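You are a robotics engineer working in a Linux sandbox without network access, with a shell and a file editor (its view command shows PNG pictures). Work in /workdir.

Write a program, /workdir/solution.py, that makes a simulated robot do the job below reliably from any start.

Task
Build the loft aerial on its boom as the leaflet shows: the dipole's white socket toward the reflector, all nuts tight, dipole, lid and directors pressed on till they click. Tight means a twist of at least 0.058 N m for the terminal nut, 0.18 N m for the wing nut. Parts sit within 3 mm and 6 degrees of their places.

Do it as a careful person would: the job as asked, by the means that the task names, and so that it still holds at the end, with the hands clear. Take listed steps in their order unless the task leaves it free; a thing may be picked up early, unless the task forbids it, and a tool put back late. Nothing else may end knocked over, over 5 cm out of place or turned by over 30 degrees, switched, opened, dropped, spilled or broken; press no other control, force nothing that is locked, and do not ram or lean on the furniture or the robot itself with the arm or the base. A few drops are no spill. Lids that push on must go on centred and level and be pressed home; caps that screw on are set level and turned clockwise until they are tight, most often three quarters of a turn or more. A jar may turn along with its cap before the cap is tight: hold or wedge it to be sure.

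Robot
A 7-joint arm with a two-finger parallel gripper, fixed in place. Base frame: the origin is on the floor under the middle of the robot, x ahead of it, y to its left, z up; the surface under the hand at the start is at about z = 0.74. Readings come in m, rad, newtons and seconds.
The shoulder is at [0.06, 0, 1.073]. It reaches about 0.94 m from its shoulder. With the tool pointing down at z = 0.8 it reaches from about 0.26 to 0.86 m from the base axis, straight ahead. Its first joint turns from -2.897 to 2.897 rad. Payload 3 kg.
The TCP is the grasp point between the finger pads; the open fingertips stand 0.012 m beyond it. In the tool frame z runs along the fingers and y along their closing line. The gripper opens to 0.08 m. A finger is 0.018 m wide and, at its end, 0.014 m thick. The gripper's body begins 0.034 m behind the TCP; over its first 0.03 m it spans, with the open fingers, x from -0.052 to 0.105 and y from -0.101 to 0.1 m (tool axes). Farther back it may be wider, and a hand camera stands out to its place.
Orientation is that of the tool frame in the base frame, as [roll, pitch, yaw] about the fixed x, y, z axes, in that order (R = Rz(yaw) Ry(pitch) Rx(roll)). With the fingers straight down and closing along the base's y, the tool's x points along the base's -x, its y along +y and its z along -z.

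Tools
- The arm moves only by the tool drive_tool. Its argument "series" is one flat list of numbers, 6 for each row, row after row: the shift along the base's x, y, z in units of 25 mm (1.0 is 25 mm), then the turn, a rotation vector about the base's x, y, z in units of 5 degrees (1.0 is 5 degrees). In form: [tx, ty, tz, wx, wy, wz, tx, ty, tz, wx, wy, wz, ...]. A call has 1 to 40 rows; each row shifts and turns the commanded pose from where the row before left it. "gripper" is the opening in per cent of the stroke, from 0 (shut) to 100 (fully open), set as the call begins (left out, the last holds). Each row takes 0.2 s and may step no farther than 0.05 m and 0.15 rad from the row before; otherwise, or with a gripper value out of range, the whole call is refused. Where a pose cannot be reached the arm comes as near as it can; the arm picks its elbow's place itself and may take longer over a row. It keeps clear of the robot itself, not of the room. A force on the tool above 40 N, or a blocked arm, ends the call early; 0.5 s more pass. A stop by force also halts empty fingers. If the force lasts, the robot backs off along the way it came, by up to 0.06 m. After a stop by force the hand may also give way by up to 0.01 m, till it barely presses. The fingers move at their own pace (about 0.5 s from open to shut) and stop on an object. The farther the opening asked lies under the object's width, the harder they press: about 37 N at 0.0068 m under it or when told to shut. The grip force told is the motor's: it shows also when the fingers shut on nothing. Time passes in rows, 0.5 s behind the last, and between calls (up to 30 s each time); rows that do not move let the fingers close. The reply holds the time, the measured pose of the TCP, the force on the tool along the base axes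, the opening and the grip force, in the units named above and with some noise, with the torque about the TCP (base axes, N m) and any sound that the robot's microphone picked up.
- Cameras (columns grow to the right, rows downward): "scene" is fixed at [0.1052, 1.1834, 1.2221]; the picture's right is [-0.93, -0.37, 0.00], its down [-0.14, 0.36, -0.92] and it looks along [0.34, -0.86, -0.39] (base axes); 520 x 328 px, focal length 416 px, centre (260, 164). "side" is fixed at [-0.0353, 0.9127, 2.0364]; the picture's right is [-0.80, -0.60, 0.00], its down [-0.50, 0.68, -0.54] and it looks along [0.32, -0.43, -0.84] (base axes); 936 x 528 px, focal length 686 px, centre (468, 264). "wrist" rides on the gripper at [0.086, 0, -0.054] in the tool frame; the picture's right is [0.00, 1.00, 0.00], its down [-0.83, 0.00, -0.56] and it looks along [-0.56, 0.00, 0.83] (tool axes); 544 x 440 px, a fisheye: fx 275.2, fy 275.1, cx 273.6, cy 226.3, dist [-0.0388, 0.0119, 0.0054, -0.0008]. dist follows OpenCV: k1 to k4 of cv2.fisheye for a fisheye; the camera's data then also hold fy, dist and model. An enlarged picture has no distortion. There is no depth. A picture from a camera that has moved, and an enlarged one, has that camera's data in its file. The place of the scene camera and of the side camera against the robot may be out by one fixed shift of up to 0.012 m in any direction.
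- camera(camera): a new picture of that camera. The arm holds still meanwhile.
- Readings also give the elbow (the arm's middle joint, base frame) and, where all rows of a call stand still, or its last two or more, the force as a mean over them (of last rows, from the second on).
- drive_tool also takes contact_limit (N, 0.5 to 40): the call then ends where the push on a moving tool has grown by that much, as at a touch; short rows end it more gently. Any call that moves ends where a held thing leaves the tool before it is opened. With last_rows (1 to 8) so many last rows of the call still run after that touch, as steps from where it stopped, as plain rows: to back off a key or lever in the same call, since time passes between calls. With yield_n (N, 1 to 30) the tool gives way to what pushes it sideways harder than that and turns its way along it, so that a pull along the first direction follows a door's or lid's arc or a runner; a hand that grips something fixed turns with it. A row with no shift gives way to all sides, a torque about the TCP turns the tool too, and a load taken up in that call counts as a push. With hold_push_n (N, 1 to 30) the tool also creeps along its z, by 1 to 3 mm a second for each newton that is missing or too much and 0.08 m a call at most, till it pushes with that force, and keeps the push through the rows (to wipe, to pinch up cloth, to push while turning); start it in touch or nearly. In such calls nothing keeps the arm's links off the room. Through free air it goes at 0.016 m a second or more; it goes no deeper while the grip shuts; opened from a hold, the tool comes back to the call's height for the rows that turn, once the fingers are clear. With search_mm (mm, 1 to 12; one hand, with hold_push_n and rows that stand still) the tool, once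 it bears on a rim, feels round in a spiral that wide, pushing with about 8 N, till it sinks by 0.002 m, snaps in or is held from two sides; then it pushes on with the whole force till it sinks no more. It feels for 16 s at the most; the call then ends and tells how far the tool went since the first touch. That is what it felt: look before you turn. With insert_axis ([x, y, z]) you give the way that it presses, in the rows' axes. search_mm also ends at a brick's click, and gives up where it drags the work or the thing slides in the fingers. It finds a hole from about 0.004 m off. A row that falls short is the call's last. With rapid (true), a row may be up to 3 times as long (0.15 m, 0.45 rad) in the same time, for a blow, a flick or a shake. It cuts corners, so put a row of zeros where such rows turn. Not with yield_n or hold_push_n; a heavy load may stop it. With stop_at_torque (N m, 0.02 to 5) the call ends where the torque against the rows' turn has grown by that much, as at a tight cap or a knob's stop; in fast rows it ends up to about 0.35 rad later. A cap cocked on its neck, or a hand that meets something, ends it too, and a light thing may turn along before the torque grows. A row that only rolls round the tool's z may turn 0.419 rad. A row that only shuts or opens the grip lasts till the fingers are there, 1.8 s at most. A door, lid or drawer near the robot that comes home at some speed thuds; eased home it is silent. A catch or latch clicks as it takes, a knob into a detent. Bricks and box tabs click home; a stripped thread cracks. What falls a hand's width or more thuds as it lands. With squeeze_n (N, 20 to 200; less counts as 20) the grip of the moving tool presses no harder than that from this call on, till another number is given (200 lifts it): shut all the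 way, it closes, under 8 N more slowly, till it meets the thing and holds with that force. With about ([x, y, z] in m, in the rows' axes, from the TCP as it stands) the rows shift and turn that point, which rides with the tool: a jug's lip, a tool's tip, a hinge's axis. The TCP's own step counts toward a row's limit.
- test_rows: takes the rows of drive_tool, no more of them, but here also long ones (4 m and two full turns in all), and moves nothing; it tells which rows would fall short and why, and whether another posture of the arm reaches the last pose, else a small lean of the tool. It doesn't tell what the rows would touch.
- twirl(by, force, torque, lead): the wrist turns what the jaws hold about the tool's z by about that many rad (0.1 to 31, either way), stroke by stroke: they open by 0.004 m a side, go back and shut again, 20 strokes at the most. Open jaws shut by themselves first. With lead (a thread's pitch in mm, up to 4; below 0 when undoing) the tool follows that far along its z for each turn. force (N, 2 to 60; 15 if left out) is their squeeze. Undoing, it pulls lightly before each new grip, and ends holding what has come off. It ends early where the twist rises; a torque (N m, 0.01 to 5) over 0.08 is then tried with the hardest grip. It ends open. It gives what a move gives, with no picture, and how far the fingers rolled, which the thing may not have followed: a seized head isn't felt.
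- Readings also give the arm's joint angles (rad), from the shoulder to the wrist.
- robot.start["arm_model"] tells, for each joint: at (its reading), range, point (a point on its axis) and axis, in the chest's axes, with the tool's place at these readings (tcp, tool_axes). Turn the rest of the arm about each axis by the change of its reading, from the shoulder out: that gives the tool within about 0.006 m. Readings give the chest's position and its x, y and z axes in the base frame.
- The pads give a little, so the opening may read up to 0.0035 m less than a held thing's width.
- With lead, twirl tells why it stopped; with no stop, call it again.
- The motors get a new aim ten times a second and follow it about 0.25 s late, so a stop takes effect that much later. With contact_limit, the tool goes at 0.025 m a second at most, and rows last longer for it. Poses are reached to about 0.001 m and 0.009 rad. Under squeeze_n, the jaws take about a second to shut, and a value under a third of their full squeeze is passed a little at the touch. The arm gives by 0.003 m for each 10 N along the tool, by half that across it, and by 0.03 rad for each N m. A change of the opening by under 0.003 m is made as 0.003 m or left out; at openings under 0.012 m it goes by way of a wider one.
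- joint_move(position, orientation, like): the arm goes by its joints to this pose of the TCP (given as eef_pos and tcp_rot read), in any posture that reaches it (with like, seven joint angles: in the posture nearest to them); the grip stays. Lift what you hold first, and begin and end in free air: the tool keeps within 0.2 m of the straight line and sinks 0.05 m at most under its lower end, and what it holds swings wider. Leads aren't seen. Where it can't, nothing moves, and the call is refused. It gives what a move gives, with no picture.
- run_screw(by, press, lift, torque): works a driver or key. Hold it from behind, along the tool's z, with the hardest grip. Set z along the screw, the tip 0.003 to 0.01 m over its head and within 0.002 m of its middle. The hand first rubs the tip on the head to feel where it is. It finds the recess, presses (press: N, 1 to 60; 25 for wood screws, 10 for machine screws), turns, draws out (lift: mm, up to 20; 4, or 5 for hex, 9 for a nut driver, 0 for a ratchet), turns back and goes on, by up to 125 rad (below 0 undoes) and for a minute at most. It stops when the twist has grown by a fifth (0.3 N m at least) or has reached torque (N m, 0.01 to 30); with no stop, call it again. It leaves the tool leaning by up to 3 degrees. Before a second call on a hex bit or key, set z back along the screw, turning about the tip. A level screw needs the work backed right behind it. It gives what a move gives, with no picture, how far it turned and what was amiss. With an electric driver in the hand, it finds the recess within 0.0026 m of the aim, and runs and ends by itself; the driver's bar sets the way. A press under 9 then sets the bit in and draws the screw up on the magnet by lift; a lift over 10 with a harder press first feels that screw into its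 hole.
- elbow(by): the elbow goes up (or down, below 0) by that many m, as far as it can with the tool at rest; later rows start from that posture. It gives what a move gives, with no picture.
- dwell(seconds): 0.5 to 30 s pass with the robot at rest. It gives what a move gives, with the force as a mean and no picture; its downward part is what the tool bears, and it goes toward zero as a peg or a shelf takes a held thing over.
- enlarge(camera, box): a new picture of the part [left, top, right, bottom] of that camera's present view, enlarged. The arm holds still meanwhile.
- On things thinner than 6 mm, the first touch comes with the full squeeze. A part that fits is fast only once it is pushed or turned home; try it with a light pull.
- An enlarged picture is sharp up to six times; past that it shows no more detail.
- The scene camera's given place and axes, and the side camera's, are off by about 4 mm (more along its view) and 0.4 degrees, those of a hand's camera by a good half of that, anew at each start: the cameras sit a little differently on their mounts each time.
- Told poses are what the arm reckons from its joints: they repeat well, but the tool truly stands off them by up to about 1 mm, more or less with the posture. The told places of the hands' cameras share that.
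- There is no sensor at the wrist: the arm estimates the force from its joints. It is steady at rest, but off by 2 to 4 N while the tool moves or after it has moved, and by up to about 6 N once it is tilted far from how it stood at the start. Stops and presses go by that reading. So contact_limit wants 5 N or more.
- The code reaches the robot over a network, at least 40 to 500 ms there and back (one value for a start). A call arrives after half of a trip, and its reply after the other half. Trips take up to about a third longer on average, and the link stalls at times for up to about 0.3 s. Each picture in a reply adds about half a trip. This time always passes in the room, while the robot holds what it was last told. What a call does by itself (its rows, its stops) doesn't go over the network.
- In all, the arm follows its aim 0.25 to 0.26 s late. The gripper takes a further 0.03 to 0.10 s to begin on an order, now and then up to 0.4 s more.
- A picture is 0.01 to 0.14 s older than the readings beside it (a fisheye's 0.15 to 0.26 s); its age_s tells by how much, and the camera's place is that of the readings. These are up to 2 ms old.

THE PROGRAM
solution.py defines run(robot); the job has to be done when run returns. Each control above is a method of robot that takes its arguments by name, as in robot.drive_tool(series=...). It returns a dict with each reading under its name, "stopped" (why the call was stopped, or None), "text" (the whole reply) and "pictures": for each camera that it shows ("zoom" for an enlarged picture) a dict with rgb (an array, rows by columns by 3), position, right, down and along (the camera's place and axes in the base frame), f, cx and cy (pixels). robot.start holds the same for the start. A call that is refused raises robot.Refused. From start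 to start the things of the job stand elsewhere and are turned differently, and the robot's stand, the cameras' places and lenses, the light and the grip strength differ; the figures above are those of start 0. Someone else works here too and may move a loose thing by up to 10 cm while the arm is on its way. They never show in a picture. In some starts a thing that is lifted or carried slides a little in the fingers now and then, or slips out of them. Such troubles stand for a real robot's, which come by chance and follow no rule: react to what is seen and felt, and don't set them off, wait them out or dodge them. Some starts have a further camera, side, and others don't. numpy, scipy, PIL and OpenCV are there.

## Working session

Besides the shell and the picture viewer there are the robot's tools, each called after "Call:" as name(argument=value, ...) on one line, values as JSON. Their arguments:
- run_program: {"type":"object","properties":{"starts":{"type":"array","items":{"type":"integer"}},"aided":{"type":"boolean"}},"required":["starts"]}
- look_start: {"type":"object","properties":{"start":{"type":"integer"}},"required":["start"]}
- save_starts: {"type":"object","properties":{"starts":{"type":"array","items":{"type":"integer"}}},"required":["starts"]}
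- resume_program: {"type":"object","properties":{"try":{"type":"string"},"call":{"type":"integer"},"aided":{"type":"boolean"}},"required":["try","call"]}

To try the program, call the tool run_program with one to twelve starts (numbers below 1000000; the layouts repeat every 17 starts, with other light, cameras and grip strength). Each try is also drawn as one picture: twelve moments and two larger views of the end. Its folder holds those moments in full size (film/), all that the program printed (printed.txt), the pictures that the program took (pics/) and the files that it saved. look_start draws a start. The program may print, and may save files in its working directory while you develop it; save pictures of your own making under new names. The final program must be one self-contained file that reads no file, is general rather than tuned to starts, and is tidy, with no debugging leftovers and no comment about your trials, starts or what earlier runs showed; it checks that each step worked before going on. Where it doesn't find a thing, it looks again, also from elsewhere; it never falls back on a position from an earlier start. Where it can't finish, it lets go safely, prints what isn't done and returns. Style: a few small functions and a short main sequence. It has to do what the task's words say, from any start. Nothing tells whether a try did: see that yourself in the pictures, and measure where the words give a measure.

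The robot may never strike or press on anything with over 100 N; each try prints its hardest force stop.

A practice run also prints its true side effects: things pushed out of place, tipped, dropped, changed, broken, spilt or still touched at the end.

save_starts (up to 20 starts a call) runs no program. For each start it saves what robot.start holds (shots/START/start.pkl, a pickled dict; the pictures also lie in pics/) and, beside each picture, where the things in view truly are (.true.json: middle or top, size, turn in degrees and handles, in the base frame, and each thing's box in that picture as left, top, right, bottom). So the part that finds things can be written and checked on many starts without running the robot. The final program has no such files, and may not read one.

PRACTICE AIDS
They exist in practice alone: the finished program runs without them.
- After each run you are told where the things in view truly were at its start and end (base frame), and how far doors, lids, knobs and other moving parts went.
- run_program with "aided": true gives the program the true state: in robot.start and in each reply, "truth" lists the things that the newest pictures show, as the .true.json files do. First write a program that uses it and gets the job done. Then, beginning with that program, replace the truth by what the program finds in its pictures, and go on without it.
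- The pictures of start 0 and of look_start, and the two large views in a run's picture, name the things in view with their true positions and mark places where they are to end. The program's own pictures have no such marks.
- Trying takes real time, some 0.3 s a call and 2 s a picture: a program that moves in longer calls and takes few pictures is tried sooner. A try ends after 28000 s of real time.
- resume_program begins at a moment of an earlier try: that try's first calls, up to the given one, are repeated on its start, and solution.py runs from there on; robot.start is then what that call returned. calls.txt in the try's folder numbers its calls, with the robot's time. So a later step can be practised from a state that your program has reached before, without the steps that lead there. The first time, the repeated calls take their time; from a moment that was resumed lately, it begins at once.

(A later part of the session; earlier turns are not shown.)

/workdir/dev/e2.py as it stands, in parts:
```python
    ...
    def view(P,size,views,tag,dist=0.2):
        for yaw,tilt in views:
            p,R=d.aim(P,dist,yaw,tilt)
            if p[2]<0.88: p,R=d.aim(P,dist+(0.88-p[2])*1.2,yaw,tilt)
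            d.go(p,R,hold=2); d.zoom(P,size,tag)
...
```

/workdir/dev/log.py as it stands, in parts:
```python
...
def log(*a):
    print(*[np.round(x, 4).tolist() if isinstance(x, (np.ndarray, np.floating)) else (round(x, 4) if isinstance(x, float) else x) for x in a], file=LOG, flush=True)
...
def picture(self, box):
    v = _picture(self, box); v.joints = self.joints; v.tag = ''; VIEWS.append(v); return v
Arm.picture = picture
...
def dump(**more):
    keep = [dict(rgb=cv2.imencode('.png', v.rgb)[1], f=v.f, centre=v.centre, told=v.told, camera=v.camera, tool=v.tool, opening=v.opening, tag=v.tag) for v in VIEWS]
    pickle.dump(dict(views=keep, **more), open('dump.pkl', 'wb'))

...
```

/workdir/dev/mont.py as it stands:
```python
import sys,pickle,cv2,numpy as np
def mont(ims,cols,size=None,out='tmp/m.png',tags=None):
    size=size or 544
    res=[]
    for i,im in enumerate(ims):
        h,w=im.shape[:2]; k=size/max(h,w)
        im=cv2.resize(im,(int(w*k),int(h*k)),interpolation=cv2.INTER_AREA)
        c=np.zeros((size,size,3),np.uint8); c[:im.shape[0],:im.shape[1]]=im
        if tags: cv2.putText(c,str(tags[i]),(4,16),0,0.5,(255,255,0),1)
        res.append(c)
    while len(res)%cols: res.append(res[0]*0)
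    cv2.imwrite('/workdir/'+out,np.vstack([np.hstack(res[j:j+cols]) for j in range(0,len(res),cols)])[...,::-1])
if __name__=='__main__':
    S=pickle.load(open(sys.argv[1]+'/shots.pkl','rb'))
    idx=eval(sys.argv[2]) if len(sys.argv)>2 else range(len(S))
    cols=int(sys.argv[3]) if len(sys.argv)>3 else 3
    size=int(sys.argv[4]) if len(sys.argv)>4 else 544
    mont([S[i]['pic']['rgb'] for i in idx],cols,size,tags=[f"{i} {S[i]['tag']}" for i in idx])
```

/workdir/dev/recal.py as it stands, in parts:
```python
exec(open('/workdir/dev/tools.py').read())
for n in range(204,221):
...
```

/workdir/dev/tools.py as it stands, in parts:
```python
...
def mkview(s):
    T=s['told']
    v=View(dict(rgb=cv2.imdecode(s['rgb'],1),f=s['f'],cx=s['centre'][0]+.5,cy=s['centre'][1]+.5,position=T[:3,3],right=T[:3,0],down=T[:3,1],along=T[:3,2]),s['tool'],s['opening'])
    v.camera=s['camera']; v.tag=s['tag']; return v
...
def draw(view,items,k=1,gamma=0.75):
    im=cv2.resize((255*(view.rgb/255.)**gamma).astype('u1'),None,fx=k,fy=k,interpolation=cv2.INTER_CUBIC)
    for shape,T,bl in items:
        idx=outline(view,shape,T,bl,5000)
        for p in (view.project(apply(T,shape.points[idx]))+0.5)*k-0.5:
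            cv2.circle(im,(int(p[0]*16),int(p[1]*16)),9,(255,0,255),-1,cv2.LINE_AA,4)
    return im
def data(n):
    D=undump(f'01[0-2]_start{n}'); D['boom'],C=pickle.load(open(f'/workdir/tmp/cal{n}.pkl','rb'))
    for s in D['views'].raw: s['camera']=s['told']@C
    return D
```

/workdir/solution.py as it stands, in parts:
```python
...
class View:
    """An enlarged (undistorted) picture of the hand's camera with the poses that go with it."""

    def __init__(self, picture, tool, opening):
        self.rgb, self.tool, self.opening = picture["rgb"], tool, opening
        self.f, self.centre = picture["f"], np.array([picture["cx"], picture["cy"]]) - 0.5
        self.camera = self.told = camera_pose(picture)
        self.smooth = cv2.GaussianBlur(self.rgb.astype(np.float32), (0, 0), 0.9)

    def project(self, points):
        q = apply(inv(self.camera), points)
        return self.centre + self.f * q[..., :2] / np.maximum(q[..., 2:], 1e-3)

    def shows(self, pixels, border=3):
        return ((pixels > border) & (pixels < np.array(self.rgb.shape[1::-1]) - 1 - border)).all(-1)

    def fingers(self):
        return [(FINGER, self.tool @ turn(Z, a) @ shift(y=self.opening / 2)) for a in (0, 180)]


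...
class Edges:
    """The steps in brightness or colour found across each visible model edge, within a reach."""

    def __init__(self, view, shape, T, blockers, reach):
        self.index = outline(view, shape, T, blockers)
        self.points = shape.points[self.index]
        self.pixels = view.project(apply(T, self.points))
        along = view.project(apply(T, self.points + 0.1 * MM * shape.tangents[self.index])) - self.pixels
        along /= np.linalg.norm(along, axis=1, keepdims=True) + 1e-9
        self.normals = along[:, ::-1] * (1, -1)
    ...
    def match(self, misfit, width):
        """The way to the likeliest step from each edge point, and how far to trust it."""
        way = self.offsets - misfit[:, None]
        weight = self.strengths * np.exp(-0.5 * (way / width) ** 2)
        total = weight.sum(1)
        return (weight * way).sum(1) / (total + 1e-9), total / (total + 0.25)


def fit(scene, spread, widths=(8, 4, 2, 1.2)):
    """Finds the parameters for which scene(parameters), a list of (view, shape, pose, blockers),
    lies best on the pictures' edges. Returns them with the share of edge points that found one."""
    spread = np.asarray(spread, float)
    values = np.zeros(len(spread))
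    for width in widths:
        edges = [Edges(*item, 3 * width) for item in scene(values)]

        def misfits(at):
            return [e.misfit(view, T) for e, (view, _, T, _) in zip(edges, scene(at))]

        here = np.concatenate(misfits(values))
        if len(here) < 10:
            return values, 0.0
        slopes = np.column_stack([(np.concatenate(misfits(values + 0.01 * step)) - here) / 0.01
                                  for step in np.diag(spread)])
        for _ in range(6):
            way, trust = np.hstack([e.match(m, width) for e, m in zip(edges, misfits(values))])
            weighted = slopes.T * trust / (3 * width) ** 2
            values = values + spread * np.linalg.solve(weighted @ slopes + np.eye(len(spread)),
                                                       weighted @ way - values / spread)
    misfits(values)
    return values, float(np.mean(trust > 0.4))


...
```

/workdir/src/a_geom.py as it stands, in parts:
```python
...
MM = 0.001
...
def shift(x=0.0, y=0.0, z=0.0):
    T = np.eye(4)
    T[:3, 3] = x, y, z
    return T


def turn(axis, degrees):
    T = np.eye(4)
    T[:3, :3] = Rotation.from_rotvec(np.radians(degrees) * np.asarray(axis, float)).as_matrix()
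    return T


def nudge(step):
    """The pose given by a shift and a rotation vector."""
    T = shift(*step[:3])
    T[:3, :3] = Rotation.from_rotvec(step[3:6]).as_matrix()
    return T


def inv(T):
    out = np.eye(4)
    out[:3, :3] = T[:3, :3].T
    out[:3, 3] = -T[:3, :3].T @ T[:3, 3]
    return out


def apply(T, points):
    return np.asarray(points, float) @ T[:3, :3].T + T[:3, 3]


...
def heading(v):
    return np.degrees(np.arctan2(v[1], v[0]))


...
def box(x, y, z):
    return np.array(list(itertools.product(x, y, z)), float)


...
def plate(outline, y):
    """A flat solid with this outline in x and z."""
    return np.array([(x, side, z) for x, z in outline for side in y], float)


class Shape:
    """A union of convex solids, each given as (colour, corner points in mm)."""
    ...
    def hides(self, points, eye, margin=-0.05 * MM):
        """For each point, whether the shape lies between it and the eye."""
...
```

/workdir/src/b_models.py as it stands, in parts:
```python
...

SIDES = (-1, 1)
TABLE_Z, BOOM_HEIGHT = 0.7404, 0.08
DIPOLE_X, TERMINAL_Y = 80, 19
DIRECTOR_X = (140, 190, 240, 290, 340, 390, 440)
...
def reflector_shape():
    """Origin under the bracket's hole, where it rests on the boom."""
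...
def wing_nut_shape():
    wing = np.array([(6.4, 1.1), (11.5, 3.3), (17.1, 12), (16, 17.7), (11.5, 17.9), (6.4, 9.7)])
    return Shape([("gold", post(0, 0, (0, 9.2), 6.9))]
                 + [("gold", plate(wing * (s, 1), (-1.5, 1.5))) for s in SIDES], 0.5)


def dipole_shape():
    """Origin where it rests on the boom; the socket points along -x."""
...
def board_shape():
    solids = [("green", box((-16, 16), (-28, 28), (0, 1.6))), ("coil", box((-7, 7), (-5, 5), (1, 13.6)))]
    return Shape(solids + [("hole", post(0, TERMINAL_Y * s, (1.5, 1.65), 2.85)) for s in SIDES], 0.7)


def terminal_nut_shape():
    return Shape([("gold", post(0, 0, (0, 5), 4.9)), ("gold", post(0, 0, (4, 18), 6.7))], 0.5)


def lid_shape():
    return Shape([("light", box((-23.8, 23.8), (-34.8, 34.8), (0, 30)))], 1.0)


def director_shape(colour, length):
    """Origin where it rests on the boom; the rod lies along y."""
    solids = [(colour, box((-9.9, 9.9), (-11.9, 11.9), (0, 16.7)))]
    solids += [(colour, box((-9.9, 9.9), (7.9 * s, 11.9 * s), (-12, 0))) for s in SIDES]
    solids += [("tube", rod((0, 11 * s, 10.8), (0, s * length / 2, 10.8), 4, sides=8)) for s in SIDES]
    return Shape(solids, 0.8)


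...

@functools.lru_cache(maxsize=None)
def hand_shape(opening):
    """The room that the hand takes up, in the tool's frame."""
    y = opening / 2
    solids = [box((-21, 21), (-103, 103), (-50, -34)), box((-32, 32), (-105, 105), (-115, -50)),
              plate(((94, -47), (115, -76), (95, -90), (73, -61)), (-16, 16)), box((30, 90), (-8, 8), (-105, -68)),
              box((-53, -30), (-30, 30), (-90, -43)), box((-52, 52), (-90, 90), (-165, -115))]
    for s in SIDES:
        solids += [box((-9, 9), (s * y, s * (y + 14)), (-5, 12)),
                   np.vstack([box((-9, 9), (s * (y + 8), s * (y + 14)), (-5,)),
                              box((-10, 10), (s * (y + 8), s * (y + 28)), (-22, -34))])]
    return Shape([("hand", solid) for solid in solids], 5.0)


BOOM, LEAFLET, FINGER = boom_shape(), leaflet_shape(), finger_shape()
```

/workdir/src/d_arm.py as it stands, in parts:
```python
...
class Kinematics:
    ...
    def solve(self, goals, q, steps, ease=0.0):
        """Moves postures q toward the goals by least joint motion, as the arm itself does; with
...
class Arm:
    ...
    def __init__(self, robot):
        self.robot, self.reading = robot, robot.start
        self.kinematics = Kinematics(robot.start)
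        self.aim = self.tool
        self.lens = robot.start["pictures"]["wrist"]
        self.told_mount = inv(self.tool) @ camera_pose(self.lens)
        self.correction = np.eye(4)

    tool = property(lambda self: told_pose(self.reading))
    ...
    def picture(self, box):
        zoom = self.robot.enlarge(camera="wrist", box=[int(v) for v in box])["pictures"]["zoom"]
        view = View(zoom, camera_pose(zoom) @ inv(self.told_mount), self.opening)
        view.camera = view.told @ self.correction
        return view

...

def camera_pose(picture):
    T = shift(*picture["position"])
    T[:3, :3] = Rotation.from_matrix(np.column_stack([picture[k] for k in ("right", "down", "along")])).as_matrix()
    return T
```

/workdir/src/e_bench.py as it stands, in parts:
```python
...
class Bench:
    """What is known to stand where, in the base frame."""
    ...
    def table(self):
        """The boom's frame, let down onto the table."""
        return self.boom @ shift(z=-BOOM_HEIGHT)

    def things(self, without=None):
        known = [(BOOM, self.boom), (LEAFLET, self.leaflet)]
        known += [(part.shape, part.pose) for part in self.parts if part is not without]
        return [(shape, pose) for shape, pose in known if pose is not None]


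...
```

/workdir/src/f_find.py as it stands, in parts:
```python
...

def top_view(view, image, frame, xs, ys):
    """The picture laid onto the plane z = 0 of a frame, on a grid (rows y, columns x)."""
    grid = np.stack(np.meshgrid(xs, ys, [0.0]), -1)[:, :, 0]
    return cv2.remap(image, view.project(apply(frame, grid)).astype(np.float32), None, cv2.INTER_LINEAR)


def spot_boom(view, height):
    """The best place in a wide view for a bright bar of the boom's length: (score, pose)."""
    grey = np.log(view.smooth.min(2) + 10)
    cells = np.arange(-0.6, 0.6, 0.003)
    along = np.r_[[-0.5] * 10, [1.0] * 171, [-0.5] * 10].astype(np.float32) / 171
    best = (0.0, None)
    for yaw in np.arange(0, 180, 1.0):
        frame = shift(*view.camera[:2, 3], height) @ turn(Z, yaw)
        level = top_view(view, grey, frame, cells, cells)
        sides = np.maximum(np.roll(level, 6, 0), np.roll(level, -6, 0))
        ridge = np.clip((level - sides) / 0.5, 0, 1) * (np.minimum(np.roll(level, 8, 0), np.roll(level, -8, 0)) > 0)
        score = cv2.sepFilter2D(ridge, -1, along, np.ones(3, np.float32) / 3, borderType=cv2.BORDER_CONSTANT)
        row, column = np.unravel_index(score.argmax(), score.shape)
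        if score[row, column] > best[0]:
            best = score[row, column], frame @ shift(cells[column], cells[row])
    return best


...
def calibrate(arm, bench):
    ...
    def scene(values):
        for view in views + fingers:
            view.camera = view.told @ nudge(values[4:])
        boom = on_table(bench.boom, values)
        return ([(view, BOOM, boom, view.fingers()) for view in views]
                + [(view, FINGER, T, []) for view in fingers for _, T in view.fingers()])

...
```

View /workdir/tmp/m.png

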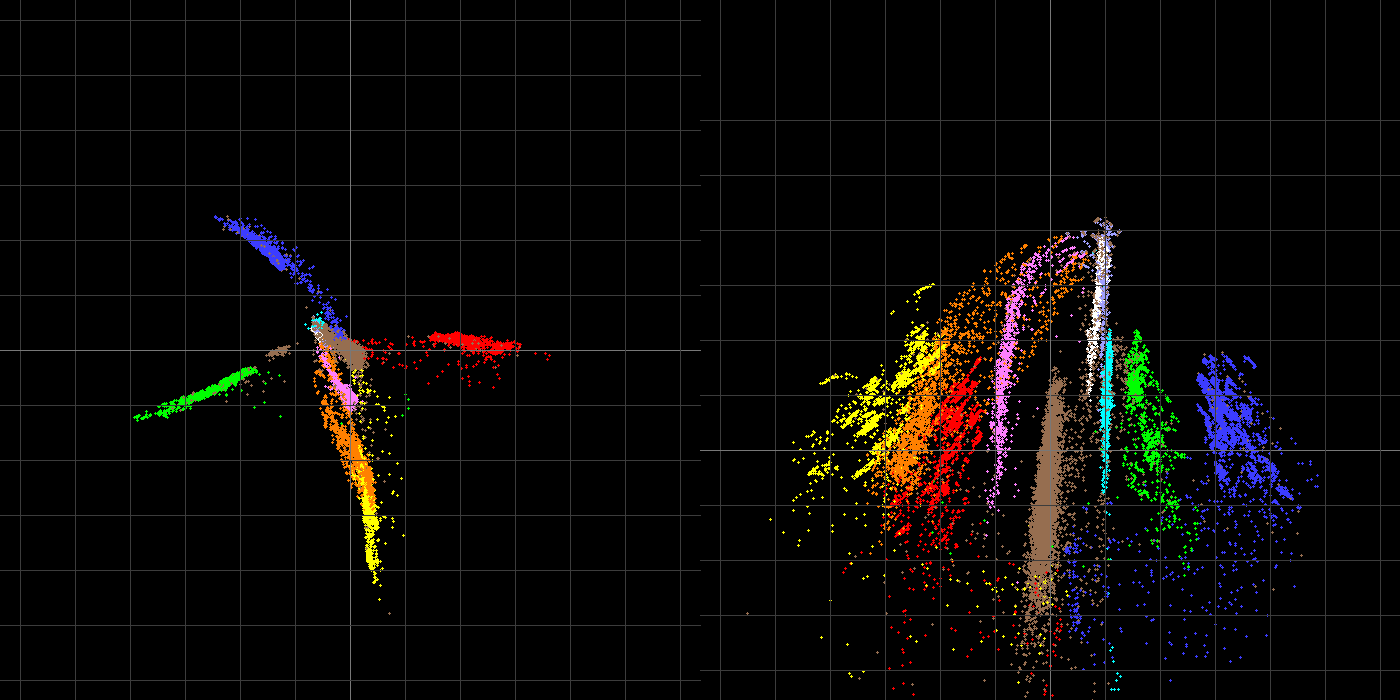

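```bash
cd /workdir && cat > src/c_fit.py <<'E'


# ---------------------------------------------------------------- pictures

COLOURS = ("light", "gold", "red", "blue", "green")
LOOKS_LIKE = {"black": "light", "tube": "light", "yellow": "gold"}
VAGUE = ("tube", "coil", "prop", "shank", "hand")


def ramp(value, start, end):
    return np.clip((value - start) / (end - start), 0, 1)


def colour_maps(rgb, table_colour):
    """How much each pixel looks like each of COLOURS, judged by its hue against the table's."""
    red, green, blue = np.moveaxis(np.log(rgb + 8) - np.log(table_colour + 8), -1, 0)
    u, v = red - green, blue - green
    greyer, yellower = 0.62 * v - 0.79 * u, -0.62 * u - 0.79 * v
    light = ramp(greyer, 0.06, 0.13) * ramp(greyer, 0.36, 0.28) * ramp(np.abs(yellower), 0.12, 0.07)
    return np.dstack([light, ramp(yellower, 0.04, 0.11) * ramp(u, -0.26, -0.2), ramp(u, 0.12, 0.28) * ramp(v, -0.3, -0.2),
                      ramp(v, 0.2, 0.3), ramp(u, -0.25, -0.4) * ramp(v, 0.1, 0.03)]).astype(np.float32)


class View:
    """An enlarged (undistorted) picture of the hand's camera with the poses that go with it."""

    def __init__(self, picture, tool, opening, table_colour=None):
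        self.rgb, self.tool, self.opening = picture["rgb"], tool, opening
        self.f, self.centre = picture["f"], np.array([picture["cx"], picture["cy"]]) - 0.5
        self.camera = self.told = camera_pose(picture)
        self.smooth = cv2.GaussianBlur(self.rgb.astype(np.float32), (0, 0), 0.9)
        self.middle_colour = np.median(self.smooth[::4, ::4], axis=(0, 1))
        self.colours = colour_maps(self.smooth, self.middle_colour if table_colour is None else table_colour)
        self.layers = np.dstack([self.smooth, 100 * self.colours[..., COLOURS.index("gold")]])

    eye = property(lambda self: self.camera[:3, 3])

    def project(self, points):
        q = apply(inv(self.camera), points)
        return self.centre + self.f * q[..., :2] / np.maximum(q[..., 2:], 1e-3)

    def shows(self, pixels, border=3):
        return ((pixels > border) & (pixels < np.array(self.rgb.shape[1::-1]) - 1 - border)).all(-1)

    def fingers(self):
        return [(FINGER, self.tool @ turn(Z, a) @ shift(y=self.opening / 2)) for a in (0, 180)]

    def hand(self):
        return [(hand_shape(round(self.opening / MM), seen=True), self.tool)]

    def top_view(self, image, frame, cells):
        """An image of this view laid onto the plane z = 0 of a frame (rows y, columns x)."""
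        grid = np.stack(np.meshgrid(cells, cells, [0.0]), -1)[:, :, 0]
        return cv2.remap(image, self.project(apply(frame, grid)).astype(np.float32), None, cv2.INTER_LINEAR)

    def uncovered(self, things, margin=2):
        """1 where the picture shows none of the things, else 0."""
        mask = np.ones(self.rgb.shape[:2], np.float32)
        for shape, T in things:
            for solid in shape.solids:
                points = apply(T, solid)
                if apply(inv(self.camera), points)[:, 2].max() > 0.01:
                    fill(mask, self.project(points), 0)
        return cv2.erode(mask, np.ones((2 * margin + 1,) * 2))


def fill(image, pixels, value):
    cv2.fillConvexPoly(image, cv2.convexHull((np.clip(pixels, -3e4, 3e4) * 8).astype(np.int32)), value, shift=3)


def camera_pose(picture):
    T = shift(*picture["position"])
    T[:3, :3] = Rotation.from_matrix(np.column_stack([picture[k] for k in ("right", "down", "along")])).as_matrix()
    return T


# ---------------------------------------------------------------- fitting models to a picture's edges

def outline(view, shape, T, blockers, limit=500):
    """Indices of the shape's edge points that the view shows. Of brass only the rim counts."""
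    eye = apply(inv(T), view.eye)
    sight = eye - shape.points
    front_a, front_b = (shape.face_a * sight).sum(1) > 0, (shape.face_b * sight).sum(1) > 0
    crease = shape.sharp & front_a & (shape.edge_colours != "gold")
    index = np.flatnonzero(((front_a != front_b) | crease) & ~np.isin(shape.edge_colours, VAGUE))
    index = index[view.shows(view.project(apply(T, shape.points[index])))]
    index = index[::len(index) // (2 * limit) + 1]
    index = index[~shape.hides(shape.points[index], eye)]
    for other, pose in blockers:
        local = apply(inv(pose) @ T, shape.points[index])
        index = index[~other.hides(local, apply(inv(pose), view.eye), 0.5 * MM)]
    return index


class Edges:
    """The steps in brightness or colour found across each visible model edge, within a reach."""

    def __init__(self, view, shape, T, blockers, reach):
        index = outline(view, shape, T, blockers)
        self.points = shape.points[index]
        self.pixels = view.project(apply(T, self.points))
        along = view.project(apply(T, self.points + 0.1 * MM * shape.tangents[index])) - self.pixels
        along /= np.linalg.norm(along, axis=1, keepdims=True) + 1e-9
        self.normals = along[:, ::-1] * (1, -1)
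        self.offsets = self.strengths = np.zeros((0, 1))
        if len(index):
            layers = np.where(shape.edge_colours[index, None, None] == "gold", (0, 0, 0, 1), (1, 1, 1, 0))
            self.search(view, along, np.arange(-int(reach) - 2, int(reach) + 3), layers)

    def search(self, view, along, steps, layers):
        line = self.pixels[:, None] + steps[:, None] * self.normals[:, None]
        profile = layers * sum(cv2.remap(view.layers, (line + k * along[:, None]).astype(np.float32), None,
                                         cv2.INTER_LINEAR, borderMode=cv2.BORDER_REPLICATE) for k in (-2, 0, 2)) / 3
        slope = np.linalg.norm(profile[:, 2:] - profile[:, :-2], axis=2)
        before, here, after = slope[:, :-2], slope[:, 1:-1], slope[:, 2:]
        peak = (here > before) & (here >= after)
        self.offsets = steps[2:-2] + peak * 0.5 * (after - before) / (np.abs(2 * here - before - after) + 1e-6)
        contrast = (here / (profile[:, 2:-2].sum(2) / 3 + np.where(layers[..., 3], 150, 40))) ** 2
        self.strengths = peak * contrast / (contrast + 0.15 ** 2)

    def misfit(self, view, T):
        return ((view.project(apply(T, self.points)) - self.pixels) * self.normals).sum(1)

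    def match(self, misfit, width):
        """The way to the likeliest step from each edge point, and how far to trust it."""
        way = self.offsets - misfit[:, None]
        weight = self.strengths * np.exp(-0.5 * (way / width) ** 2)
        total = weight.sum(1)
        return (weight * way).sum(1) / (total + 1e-9), total / (total + 0.25)


def fit(scene, spread, widths=(8, 4, 2, 1.2), start=0.0):
    """Finds the parameters for which scene(parameters), a list of (view, shape, pose, blockers),
    lies best on the pictures' edges. Returns them with the share of edge points that found one."""
    spread = np.asarray(spread, float)
    values = np.zeros(len(spread)) + start
    for width in widths:
        edges = [Edges(*item, 3 * width) for item in scene(values)]

        def misfits(at):
            return [e.misfit(view, T) for e, (view, _, T, _) in zip(edges, scene(at))]

        here = np.concatenate(misfits(values))
        if len(here) < 10:
            return values, 0.0
        slopes = np.column_stack([(np.concatenate(misfits(values + 0.01 * step)) - here) / 0.01
                                  for step in np.diag(spread)])
        for _ in range(6):
            way, trust = np.hstack([e.match(m, width) for e, m in zip(edges, misfits(values))])
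            weighted = slopes.T * trust / (3 * width) ** 2
            values = values + spread * np.linalg.solve(weighted @ slopes + np.eye(len(spread)),
                                                       weighted @ way - values / spread)
    misfits(values)
    return values, float(np.mean(trust > 0.4))
E
python3 - <<'E'
s=open('src/d_arm.py').read()
s=s[:s.index('\n\ndef camera_pose')]
s=s.replace('self.correction = np.eye(4)\n','self.correction, self.table_colour = np.eye(4), None\n').replace('inv(self.told_mount), self.opening)','inv(self.told_mount), self.opening, self.table_colour)')
open('src/d_arm.py','w').write(s)
s=open('src/b_models.py').read()
i=s.index('@functools'); j=s.index('BOOM, LEAFLET')
s=s[:i]+'''@functools.lru_cache(maxsize=None)
def hand_shape(opening, seen=False):
    """The room that the hand takes up, in the tool's frame, or just what of it the camera sees."""
    y, solids = opening / 2, [box((-21, 21), (-103, 103), (-50, -34))]
    for s in SIDES:
        solids += [box((-9, 9), (s * y, s * (y + 14)), (-7.5, 9 if seen else 12)),
                   np.vstack([box((-9, 9), (s * (y + 8), s * (y + 15)), (-7,)),
                              box((-10, 10), (s * (y + 8), s * (y + 28)), (-22, -34))])]
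    if not seen:
        solids += [box((-32, 32), (-105, 105), (-115, -50)), box((-52, 52), (-90, 90), (-165, -115)),
                   plate(((94, -47), (115, -76), (95, -90), (73, -61)), (-16, 16)),
                   box((30, 90), (-8, 8), (-105, -68)), box((-53, -30), (-30, 30), (-90, -43))]
    return Shape([("hand", solid) for solid in solids], 5.0)


'''+s[j:]
s+='''

class Kind:
    """A kind of part. Its rests are the ways it can lie on a table, the first being upright; its
    twins are the turns about its own upright that leave it the same."""

    def __init__(self, name, shape, colour, tips=(), twins=(0, 180)):
        self.name, self.shape, self.colour = name, shape, colour
        self.twins = [turn(Z, angle) for angle in twins]
        self.middle = (shape.low + shape.high) / 2
        self.radius = np.linalg.norm(shape.corners - self.middle, axis=1).max()
        self.rests = [self.resting(T) for T in (np.eye(4), *tips)]

    def resting(self, T):
        """The turned part with its middle over the origin and its lowest point at z = 0."""
        return shift(*-apply(T, self.middle)[:2], -apply(T, self.shape.corners)[:, 2].min()) @ T


REFLECTOR = Kind("reflector", reflector_shape(), "light", twins=(0,))
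WING_NUT = Kind("wing nut", wing_nut_shape(), "gold", [turn(X, 90)])
DIPOLE = Kind("dipole", dipole_shape(), "light", twins=(0,))
BOARD = Kind("matching board", board_shape(), "green")
TERMINAL_NUT = Kind("terminal nut", terminal_nut_shape(), "gold", [turn(X, 90)], range(0, 360, 15))
LID = Kind("lid", lid_shape(), "light")
LONG, MEDIUM, SHORT = (Kind(f"{colour} director", director_shape(colour, length), LOOKS_LIKE.get(colour, colour), [turn(Y, 90)])
                       for colour, length in (("red", 170), ("yellow", 150), ("blue", 130)))
KINDS = (REFLECTOR, WING_NUT, DIPOLE, BOARD, TERMINAL_NUT, LID, LONG, MEDIUM, SHORT)
SHEET = Kind("leaflet", LEAFLET, "light", twins=(0,))
'''
s=s.replace('SIDES = (-1, 1)\n','SIDES = (-1, 1)\nLOOKS_LIKE = {"black": "light", "tube": "light", "yellow": "gold"}\n')
open('src/b_models.py','w').write(s)
s=open('src/c_fit.py').read()
s=s.replace('LOOKS_LIKE = {"black": "light", "tube": "light", "yellow": "gold"}\n','')
open('src/c_fit.py','w').write(s)
s=open('src/f_find.py').read()
i=s.index('def top_view'); j=s.index('def spot_boom')
s=s[:i]+s[j:]
s=s.replace('top_view(view, grey, frame, cells, cells)','view.top_view(grey, frame, cells)')
s=s.replace('''nudge(values[4:])
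    return share''','''nudge(values[4:])
    arm.table_colour = np.median([view.middle_colour for view in views], axis=0)
    return share''')
s+='''

class Sighting:
    """A place where a kind of part explains a picture's colours: over an area (m2) in all, and so
    well (up to 1) for the share of it that is in sight."""

    def __init__(self, kind, pose, area, quality, in_sight):
        self.kind, self.pose, self.area, self.quality, self.in_sight = kind, pose, area, quality, in_sight


def stencil(kind, T, eye, frame, cells):
    """The part as the eye sees it against the frame's plane, in three layers: its grey faces, the
    faces of its own colour, and a rim round it where that colour should not be."""
    labels, eye, T = np.zeros((len(cells),) * 2, np.uint8), apply(inv(frame), eye), inv(frame) @ T
    solids = [(apply(T, solid), LOOKS_LIKE.get(c, c)) for solid, c in zip(kind.shape.solids, kind.shape.colours)]
    for points, colour in sorted(solids, key=lambda solid: solid[0][:, 2].max() - (solid[1] == "mirror")):
        cast = eye[:2] + (points[:, :2] - eye[:2]) * eye[2] / np.maximum(eye[2] - points[:, 2:], 0.01)
        fill(labels, (cast - cells[0]) / (cells[1] - cells[0]), {"light": 1, kind.colour: 2}.get(colour, 3))
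    rim = cv2.dilate(labels, np.ones((7, 7))).astype(bool) & (labels == 0)
    return np.dstack([labels == 1, labels == 2, rim]).astype(np.float32)


def search(view, open_sight, table, kind, spot, reach, rests=None):
    """The kind's best rest, turn and place within a reach of a spot, by the view's colours."""
    cell = np.clip(kind.radius / 45, 0.5 * MM, 5 * MM)
    grey, own = (view.colours[..., COLOURS.index(colour)] for colour in ("light", kind.colour))
    evidence = np.dstack([2 * grey - 1, 2 * own - 1, -own, np.ones_like(own)]) * open_sight[..., None]
    frame = shift(*spot[:2], table[2, 3] + 0.01)
    slant = np.linalg.norm((view.eye - spot)[:2]) / (view.eye - spot)[2]
    size = int((kind.radius + slant * (kind.shape.high - kind.shape.low)[2]) / cell) + 4
    slack = int(reach / cell) + 1
    laid = view.top_view(evidence, frame, cell * np.arange(-size - slack, size + slack + 1))
    colours, sight = np.ascontiguousarray(laid[..., :3]), laid[..., 3]

    def attempt(rest, yaw):
        T = shift(*spot[:2], table[2, 3]) @ turn(Z, yaw) @ rest
        layers = stencil(kind, T, view.eye, frame, cell * np.arange(-size, size + 1))
        scores = cv2.matchTemplate(colours, layers, cv2.TM_CCORR)
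        row, column = np.unravel_index(scores.argmax(), scores.shape)
        body = layers[..., :2].sum(2)
        seen = (body * sight[row:row + len(body), column:column + len(body)]).sum()
        return Sighting(kind, shift(cell * (column - slack), cell * (row - slack)) @ T, scores.max() * cell ** 2,
                        scores.max() / (seen + 1), seen / (body.sum() + 1)), rest, yaw

    tries = [attempt(rest, yaw) for rest in rests or kind.rests
             for yaw in range(0, 360 // (len(kind.twins) if rest is kind.rests[0] else 1), 10)]
    tries.sort(key=lambda found: -found[0].area)
    tries += [attempt(rest, yaw + step) for _, rest, yaw in tries[:4] for step in (-5, -2.5, 2.5)]
    return max(tries, key=lambda found: found[0].area)[0]


def about_middle(kind, T, values):
    """The pose shifted and turned about the part's middle, along and about the base's axes."""
    middle = apply(T, kind.middle)
    return shift(*middle) @ nudge(values) @ shift(*-middle) @ T


def refine(views, kind, T, blockers, reach=3 * MM):
    """Fits a part that rests on the table to the views' edges."""
    width = reach / 2 * views[-1].f / np.linalg.norm(views[-1].eye - T[:3, 3])
    tilt = 0.05 if kind is WING_NUT else 1e-4
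    values, share = fit(lambda at: [(view, kind.shape, about_middle(kind, T, at), view.hand() + blockers) for view in views],
                        (reach, reach, 0.05 * MM, tilt, tilt, 0.1), np.geomspace(max(width, 1.5), 1.2, 4))
    return about_middle(kind, T, values), share
'''
open('src/f_find.py','w').write(s)
s=open('dev/tools.py').read()
s=s.replace("s['tool'],s['opening'])","s['tool'],s['opening'],s.get('tc'))")
s=s.replace("""    for s in D['views'].raw: s['camera']=s['told']@C
""","""    tc=np.median([mkview(s).middle_colour for s in D['views'].raw[D['n0']:D['n0']+6]],0)
    for s in D['views'].raw: s['camera']=s['told']@C; s['tc']=tc
""")
s+='''
KIND={'long director':LONG,'medium director':MEDIUM,'short director':SHORT,'matching board':BOARD,'terminal nut':TERMINAL_NUT,'wing nut':WING_NUT,'junction lid':LID,'folded dipole':DIPOLE,'reflector screen':REFLECTOR,'aerial leaflet':SHEET}
def err(kind,T,x):
    d=(apply(T,kind.middle)-x['centre'])*1000
    tilt=np.degrees(np.arccos(np.clip(T[2,2],-1,1)))
    return d,tilt
'''
open('dev/tools.py','w').write(s)
s=open('dev/log.py').read()
s=s.replace("opening=v.opening, tag=v.tag)","opening=v.opening, tag=v.tag, tc=v.tc)").replace("v.tag = '';","v.tag = ''; v.tc = self.table_colour;")
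open('dev/log.py','w').write(s)
E
cat > dev/t_close.py <<'E'
exec(open('/workdir/dev/tools.py').read())
R={};ims=[];tags=[]
for n in eval(sys.argv[1]):
    D=data(n); V=D['views']; bench=Bench(D['boom'])
    for i in range(D['n1']+6,len(V)):
        v=V[i]; x=v.tag; kind=KIND[x['name']]; t=time.time()
        s=search(v,v.uncovered(bench.things()+v.hand()),bench.table,kind,np.array(x['centre'])+[0.004,-0.005,0],0.015)
        T,share=refine([v],kind,s.pose,bench.things())
        d,tilt=err(kind,T,x); d0,_=err(kind,s.pose,x)
        ax=T[:3,0] if kind in(WING_NUT,TERMINAL_NUT) else np.cross(T[:3,1],Z)
        dy=(heading(ax)-x['yaw']+90)%180-90
        if kind is TERMINAL_NUT and tilt<45: dy=0
        R.setdefault(kind.name,[]).append([s.quality,s.in_sight,share,np.hypot(*d0[:2]),np.hypot(*d[:2]),abs(dy),time.time()-t])
        if np.hypot(*d[:2])>2.2 or abs(tilt-x['tilt'])>25 or abs(dy)>4 or s.quality<0.35 or share<0.5:
            print(n,i,kind.name,round(s.quality,2),round(s.in_sight,2),round(share,2),d.round(1),round(tilt),x['tilt'],round(dy,1))
            c=v.project(apply(T,kind.middle)).astype(int); r=int(kind.radius*v.f/0.2*1.1)+20
            ims.append(draw(v,[(kind.shape,T,[])],k=2)[max(0,2*(c[1]-r)):2*(c[1]+r),max(0,2*(c[0]-r)):2*(c[0]+r)]); tags.append(f'{n} {i}')
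print('quality insight share d0 d dyaw time: min / median / max')
for k,a in R.items(): print(k.ljust(16),np.min(a,0).round(2)[:3],np.median(a,0).round(2),np.max(a,0).round(1)[3:])
if ims: mont(ims[:18],6,320,tags=tags)
E
python3 dev/t_close.py "range(204,221)"
```

```text
204 20 red director 0.29 1.0 0.91 [-0.7 -0.8  0.4] 90 90 -0.3
204 23 terminal nut 0.82 1.0 0.53 [1.7 0.6 0.2] 90 90 4.6
204 24 terminal nut 0.83 1.0 0.36 [-0.3 -0.8  0.2] 90 90 1.1
205 15 blue director 0.31 1.0 0.95 [0.9 1.3 0.3] 90 90 1.0
205 16 red director 0.17 1.0 1.0 [-0.2  0.9  0.7] 0 0 0.4
205 18 yellow director 0.31 1.0 0.85 [0.  1.4 0.3] 90 90 -0.2
205 19 yellow director 0.26 1.0 0.86 [ 1.1 -0.2  0.3] 90 90 0.7
205 21 red director 0.27 1.0 0.86 [1.1 0.1 0.3] 90 90 -0.8
205 26 wing nut 0.9 1.0 1.0 [1.4 1.9 0.3] 87 90 -0.4
206 15 yellow director 0.39 1.0 1.0 [1.  2.  0.8] 0 0 -0.4
206 16 blue director 0.34 1.0 1.0 [0.1 1.8 0.8] 0 0 0.0
206 17 blue director 0.4 1.0 0.83 [1.  2.3 0.3] 90 90 -1.1
206 19 red director 0.23 1.0 0.87 [0.5 0.2 0.3] 90 90 0.4
206 24 matching board 0.93 1.0 1.0 [-1.8  2.5  0.2] 0 0 -0.4
207 16 red director 0.27 1.0 0.86 [-0.5  0.7  0.3] 90 90 0.2
207 17 terminal nut 0.81 1.0 0.47 [-1.7  0.2  0.1] 90 90 0.7
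207 18 yellow director 0.33 1.0 0.86 [-1.4  0.9  0.3] 90 90 -0.4
207 19 red director 0.28 1.0 0.8 [-1.6 -2.6  0.3] 90 90 0.3
207 21 blue director 0.5 1.0 0.84 [-0.7 -2.4  0.3] 90 90 -0.1
207 23 matching board 0.92 1.0 1.0 [-2.7 -0.4  0.2] 0 0 0.4
207 24 lid 0.97 1.0 1.0 [-2.2  0.2  0.4] 0 0 -0.2
207 25 wing nut 0.91 1.0 1.0 [-2.  -0.9  0.3] 87 90 -0.5
207 27 dipole 0.65 1.0 0.97 [-1.4 -1.9  0.4] 0 0 0.3
208 15 yellow director 0.3 1.0 0.95 [-0.3  0.5  0.3] 90 90 -0.5
208 16 red director 0.28 1.0 0.87 [-0.1 -0.5  0.3] 90 90 0.2
208 17 red director 0.25 1.0 1.0 [-0.8  0.1  0.7] 0 0 -0.3
208 18 blue director 0.42 1.0 0.86 [ 2.  -2.6  0.3] 90 90 1.1
208 19 blue director 0.41 1.0 1.0 [ 2.1 -1.2  0.7] 0 0 0.3
208 21 matching board 0.93 1.0 1.0 [ 2.  -1.4  0.2] 0 0 0.0
208 23 terminal nut 0.81 1.0 0.49 [-0.3 -0.8  0.1] 90 90 0.4
208 25 terminal nut 0.84 1.0 0.49 [1.1 1.2 0.1] 90 90 1.7
209 15 red director 0.26 1.0 0.86 [1.3 1.1 0.2] 90 90 0.5
209 16 red director 0.3 1.0 0.9 [0.2 0.4 0.2] 90 90 0.5
210 15 yellow director 0.34 1.0 0.83 [1.5 0.6 0.2] 90 90 0.6
210 17 yellow director 0.31 1.0 0.83 [1.2 0.7 0.2] 90 90 0.4
210 18 red director 0.23 1.0 0.88 [0.3 0.6 0.2] 90 90 1.0
210 22 terminal nut 0.85 1.0 0.54 [ 1.5 -1.7  0. ] 90 90 -1.2
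210 24 red director 0.33 1.0 0.96 [ 0.9 -0.9  0.2] 90 90 -0.3
211 19 terminal nut 0.83 1.0 0.48 [0.2 0.1 0.1] 90 90 0.4
212 15 red director 0.29 1.0 0.86 [ 0.8 -0.1  0.2] 90 90 -0.6
212 16 red director 0.15 1.0 0.86 [0.9 0.3 0.2] 90 90 0.7
212 17 yellow director 0.31 1.0 1.0 [0.7 0.2 0.2] 90 90 -0.9
212 19 terminal nut 0.86 1.0 0.49 [ 0.4  0.6 -0. ] 90 90 1.3
213 15 red director 0.05 1.0 0.86 [ 0.8 -0.1  0.2] 90 90 -0.1
213 16 yellow director 0.21 1.0 1.0 [ 0.8 -0.2  0.7] 0 0 -0.1
213 17 red director 0.13 1.0 0.85 [ 0.6 -1.1  0.2] 90 90 0.5
213 18 blue director 0.23 1.0 1.0 [ 0.1 -1.1  0.7] 0 0 -0.3
213 19 yellow director 0.26 1.0 0.91 [ 1.2 -1.2  0.2] 90 90 -0.5
213 21 terminal nut 0.86 1.0 0.59 [ 0.2 -2.5  0. ] 90 90 -1.9
213 28 reflector 0.39 1.0 0.7 [-0.3  4.   0.3] 0 0 2.7
214 15 yellow director 0.38 1.0 0.87 [2.2 0.4 0.4] 90 90 0.4
214 16 red director 0.29 1.0 0.85 [-0.   2.2  0.4] 90 90 -0.2
214 17 red director 0.32 1.0 1.0 [1.2 2.  0.8] 0 0 0.2
214 19 yellow director 0.46 1.0 1.0 [0.6 2.6 0.8] 0 0 -0.4
214 20 terminal nut 0.84 1.0 0.43 [1.2 1.3 0.2] 90 90 -0.8
214 21 blue director 0.41 1.0 0.82 [0.8 2.7 0.4] 90 90 -0.3
214 22 blue director 0.48 1.0 0.89 [-0.4  2.3  0.4] 90 90 -1.8
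214 23 terminal nut 0.85 1.0 0.57 [-0.7  3.3  0.2] 90 90 1.4
214 25 wing nut 0.91 1.0 1.0 [-0.6  2.5  0.4] 87 90 -0.4
214 26 lid 0.97 1.0 1.0 [-1.   2.4  0.5] 0 0 -0.6
215 15 blue director 0.32 1.0 0.87 [ 1.2 -0.1  0.4] 90 90 0.6
215 16 red director 0.18 1.0 0.8 [0.3 1.  0.4] 90 90 -0.4
215 17 red director 0.1 1.0 1.0 [1.2 0.4 0.9] 0 0 0.3
215 18 yellow director 0.34 1.0 1.0 [ 1.5 -0.1  0.9] 0 0 -0.3
215 19 yellow director 0.34 1.0 0.86 [0.6 0.8 0.4] 90 90 -0.7
215 21 terminal nut 0.83 1.0 0.49 [ 2.3 -0.3  0.2] 90 90 -1.0
215 22 blue director 0.46 1.0 0.89 [ 0.2 -2.7  0.4] 90 90 -0.9
215 24 terminal nut 0.83 1.0 0.42 [ 1.5 -1.3  0.2] 90 90 0.0
216 17 red director 0.4 1.0 0.83 [-0.9 -2.3  0.4] 90 90 1.1
216 19 yellow director 0.33 1.0 0.87 [-0.2 -2.   0.4] 90 90 -0.6
217 15 red director 0.27 1.0 0.86 [-1.3  2.5  0.2] 90 90 0.3
217 16 yellow director 0.23 1.0 0.91 [-0.6  2.9  0.2] 90 90 -0.3
217 18 terminal nut 0.84 1.0 0.49 [-0.3  1.8  0. ] 90 90 0.2
217 19 blue director 0.44 1.0 1.0 [0.4 2.6 0.7] 0 0 -0.6
217 21 red director 0.35 0.95 0.89 [-0.9  2.7  0.2] 90 90 -0.7
217 22 blue director 0.5 1.0 0.85 [-1.7  1.7  0.2] 90 90 0.2
217 24 terminal nut 0.7 1.0 0.54 [-0.4  2.8  0. ] 90 90 -2.0
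217 25 lid 0.98 1.0 1.0 [-0.7  2.2  0.3] 0 0 0.3
218 18 red director 0.26 1.0 0.83 [-0.5 -0.8  0.3] 90 90 -1.1
218 21 terminal nut 0.84 1.0 0.44 [0.5 1.  0.1] 90 90 -2.0
219 15 yellow director 0.23 1.0 0.98 [-1.4  0.4  0.4] 90 90 -0.3
219 16 red director 0.35 1.0 1.0 [-1.3  0.4  0.9] 0 0 0.3
219 18 terminal nut 0.82 1.0 0.49 [0.5 0.1 0.2] 90 90 0.5
219 19 red director 0.19 1.0 0.93 [-1.  -2.3  0.4] 90 90 -0.4
219 22 terminal nut 0.85 1.0 0.48 [-0.3 -0.6  0.2] 90 90 0.9
220 15 yellow director 0.26 1.0 0.94 [1.9 0.5 0.2] 90 90 0.2
220 17 red director 0.32 1.0 1.0 [1.8 0.7 0.7] 0 0 0.4
220 18 red director 0.28 1.0 0.82 [1.6 0.6 0.2] 90 90 0.5
220 19 terminal nut 0.85 1.0 0.6 [ 2.7 -0.3  0. ] 90 90 2.0
220 20 yellow director 0.3 1.0 0.96 [1.5 0.8 0.2] 90 90 -0.3
220 22 terminal nut 0.71 1.0 0.67 [-0.1  1.6  0. ] 90 90 4.7
220 23 lid 0.96 1.0 1.0 [1.4 1.7 0.3] 0 0 0.5
220 25 matching board 0.93 1.0 1.0 [2.2 0.6 0.1] 0 0 -0.2
quality insight share d0 d dyaw time: min / median / max
blue director    [0.23 0.79 0.79] [0.45 1.   0.87 1.38 1.43 0.63 0.15] [3.8 3.2 1.8 0.2]
yellow director  [0.21 0.87 0.83] [0.37 1.   0.92 1.86 1.39 0.43 0.14] [3.6 3.  0.9 0.2]
red director     [0.05 0.95 0.8 ] [0.28 1.   0.86 1.2  1.25 0.39 0.14] [3.5 3.1 1.1 0.2]
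matching board   [0.92 1.   1.  ] [0.93 1.   1.   1.71 1.45 0.19 0.09] [3.  3.1 0.5 0.1]
terminal nut     [0.58 1.   0.36] [0.84 1.   0.54 1.58 1.58 1.14 0.1 ] [2.7 3.4 4.7 0.1]
lid              [0.87 0.99 0.99] [0.97 1.   1.   2.01 1.72 0.3  0.08] [3.5 2.6 0.6 0.1]
wing nut         [0.74 1.   0.97] [0.9  1.   1.   1.41 1.36 0.37 0.18] [2.5 2.6 0.8 0.2]
dipole           [0.37 0.7  0.92] [0.59 1.   0.99 1.48 1.72 0.29 0.13] [3.4 2.3 0.5 0.1]
reflector        [0.39 1.   0.7 ] [0.9  1.   0.84 1.37 1.26 0.31 0.13] [7.  4.  2.7 0.1]
```

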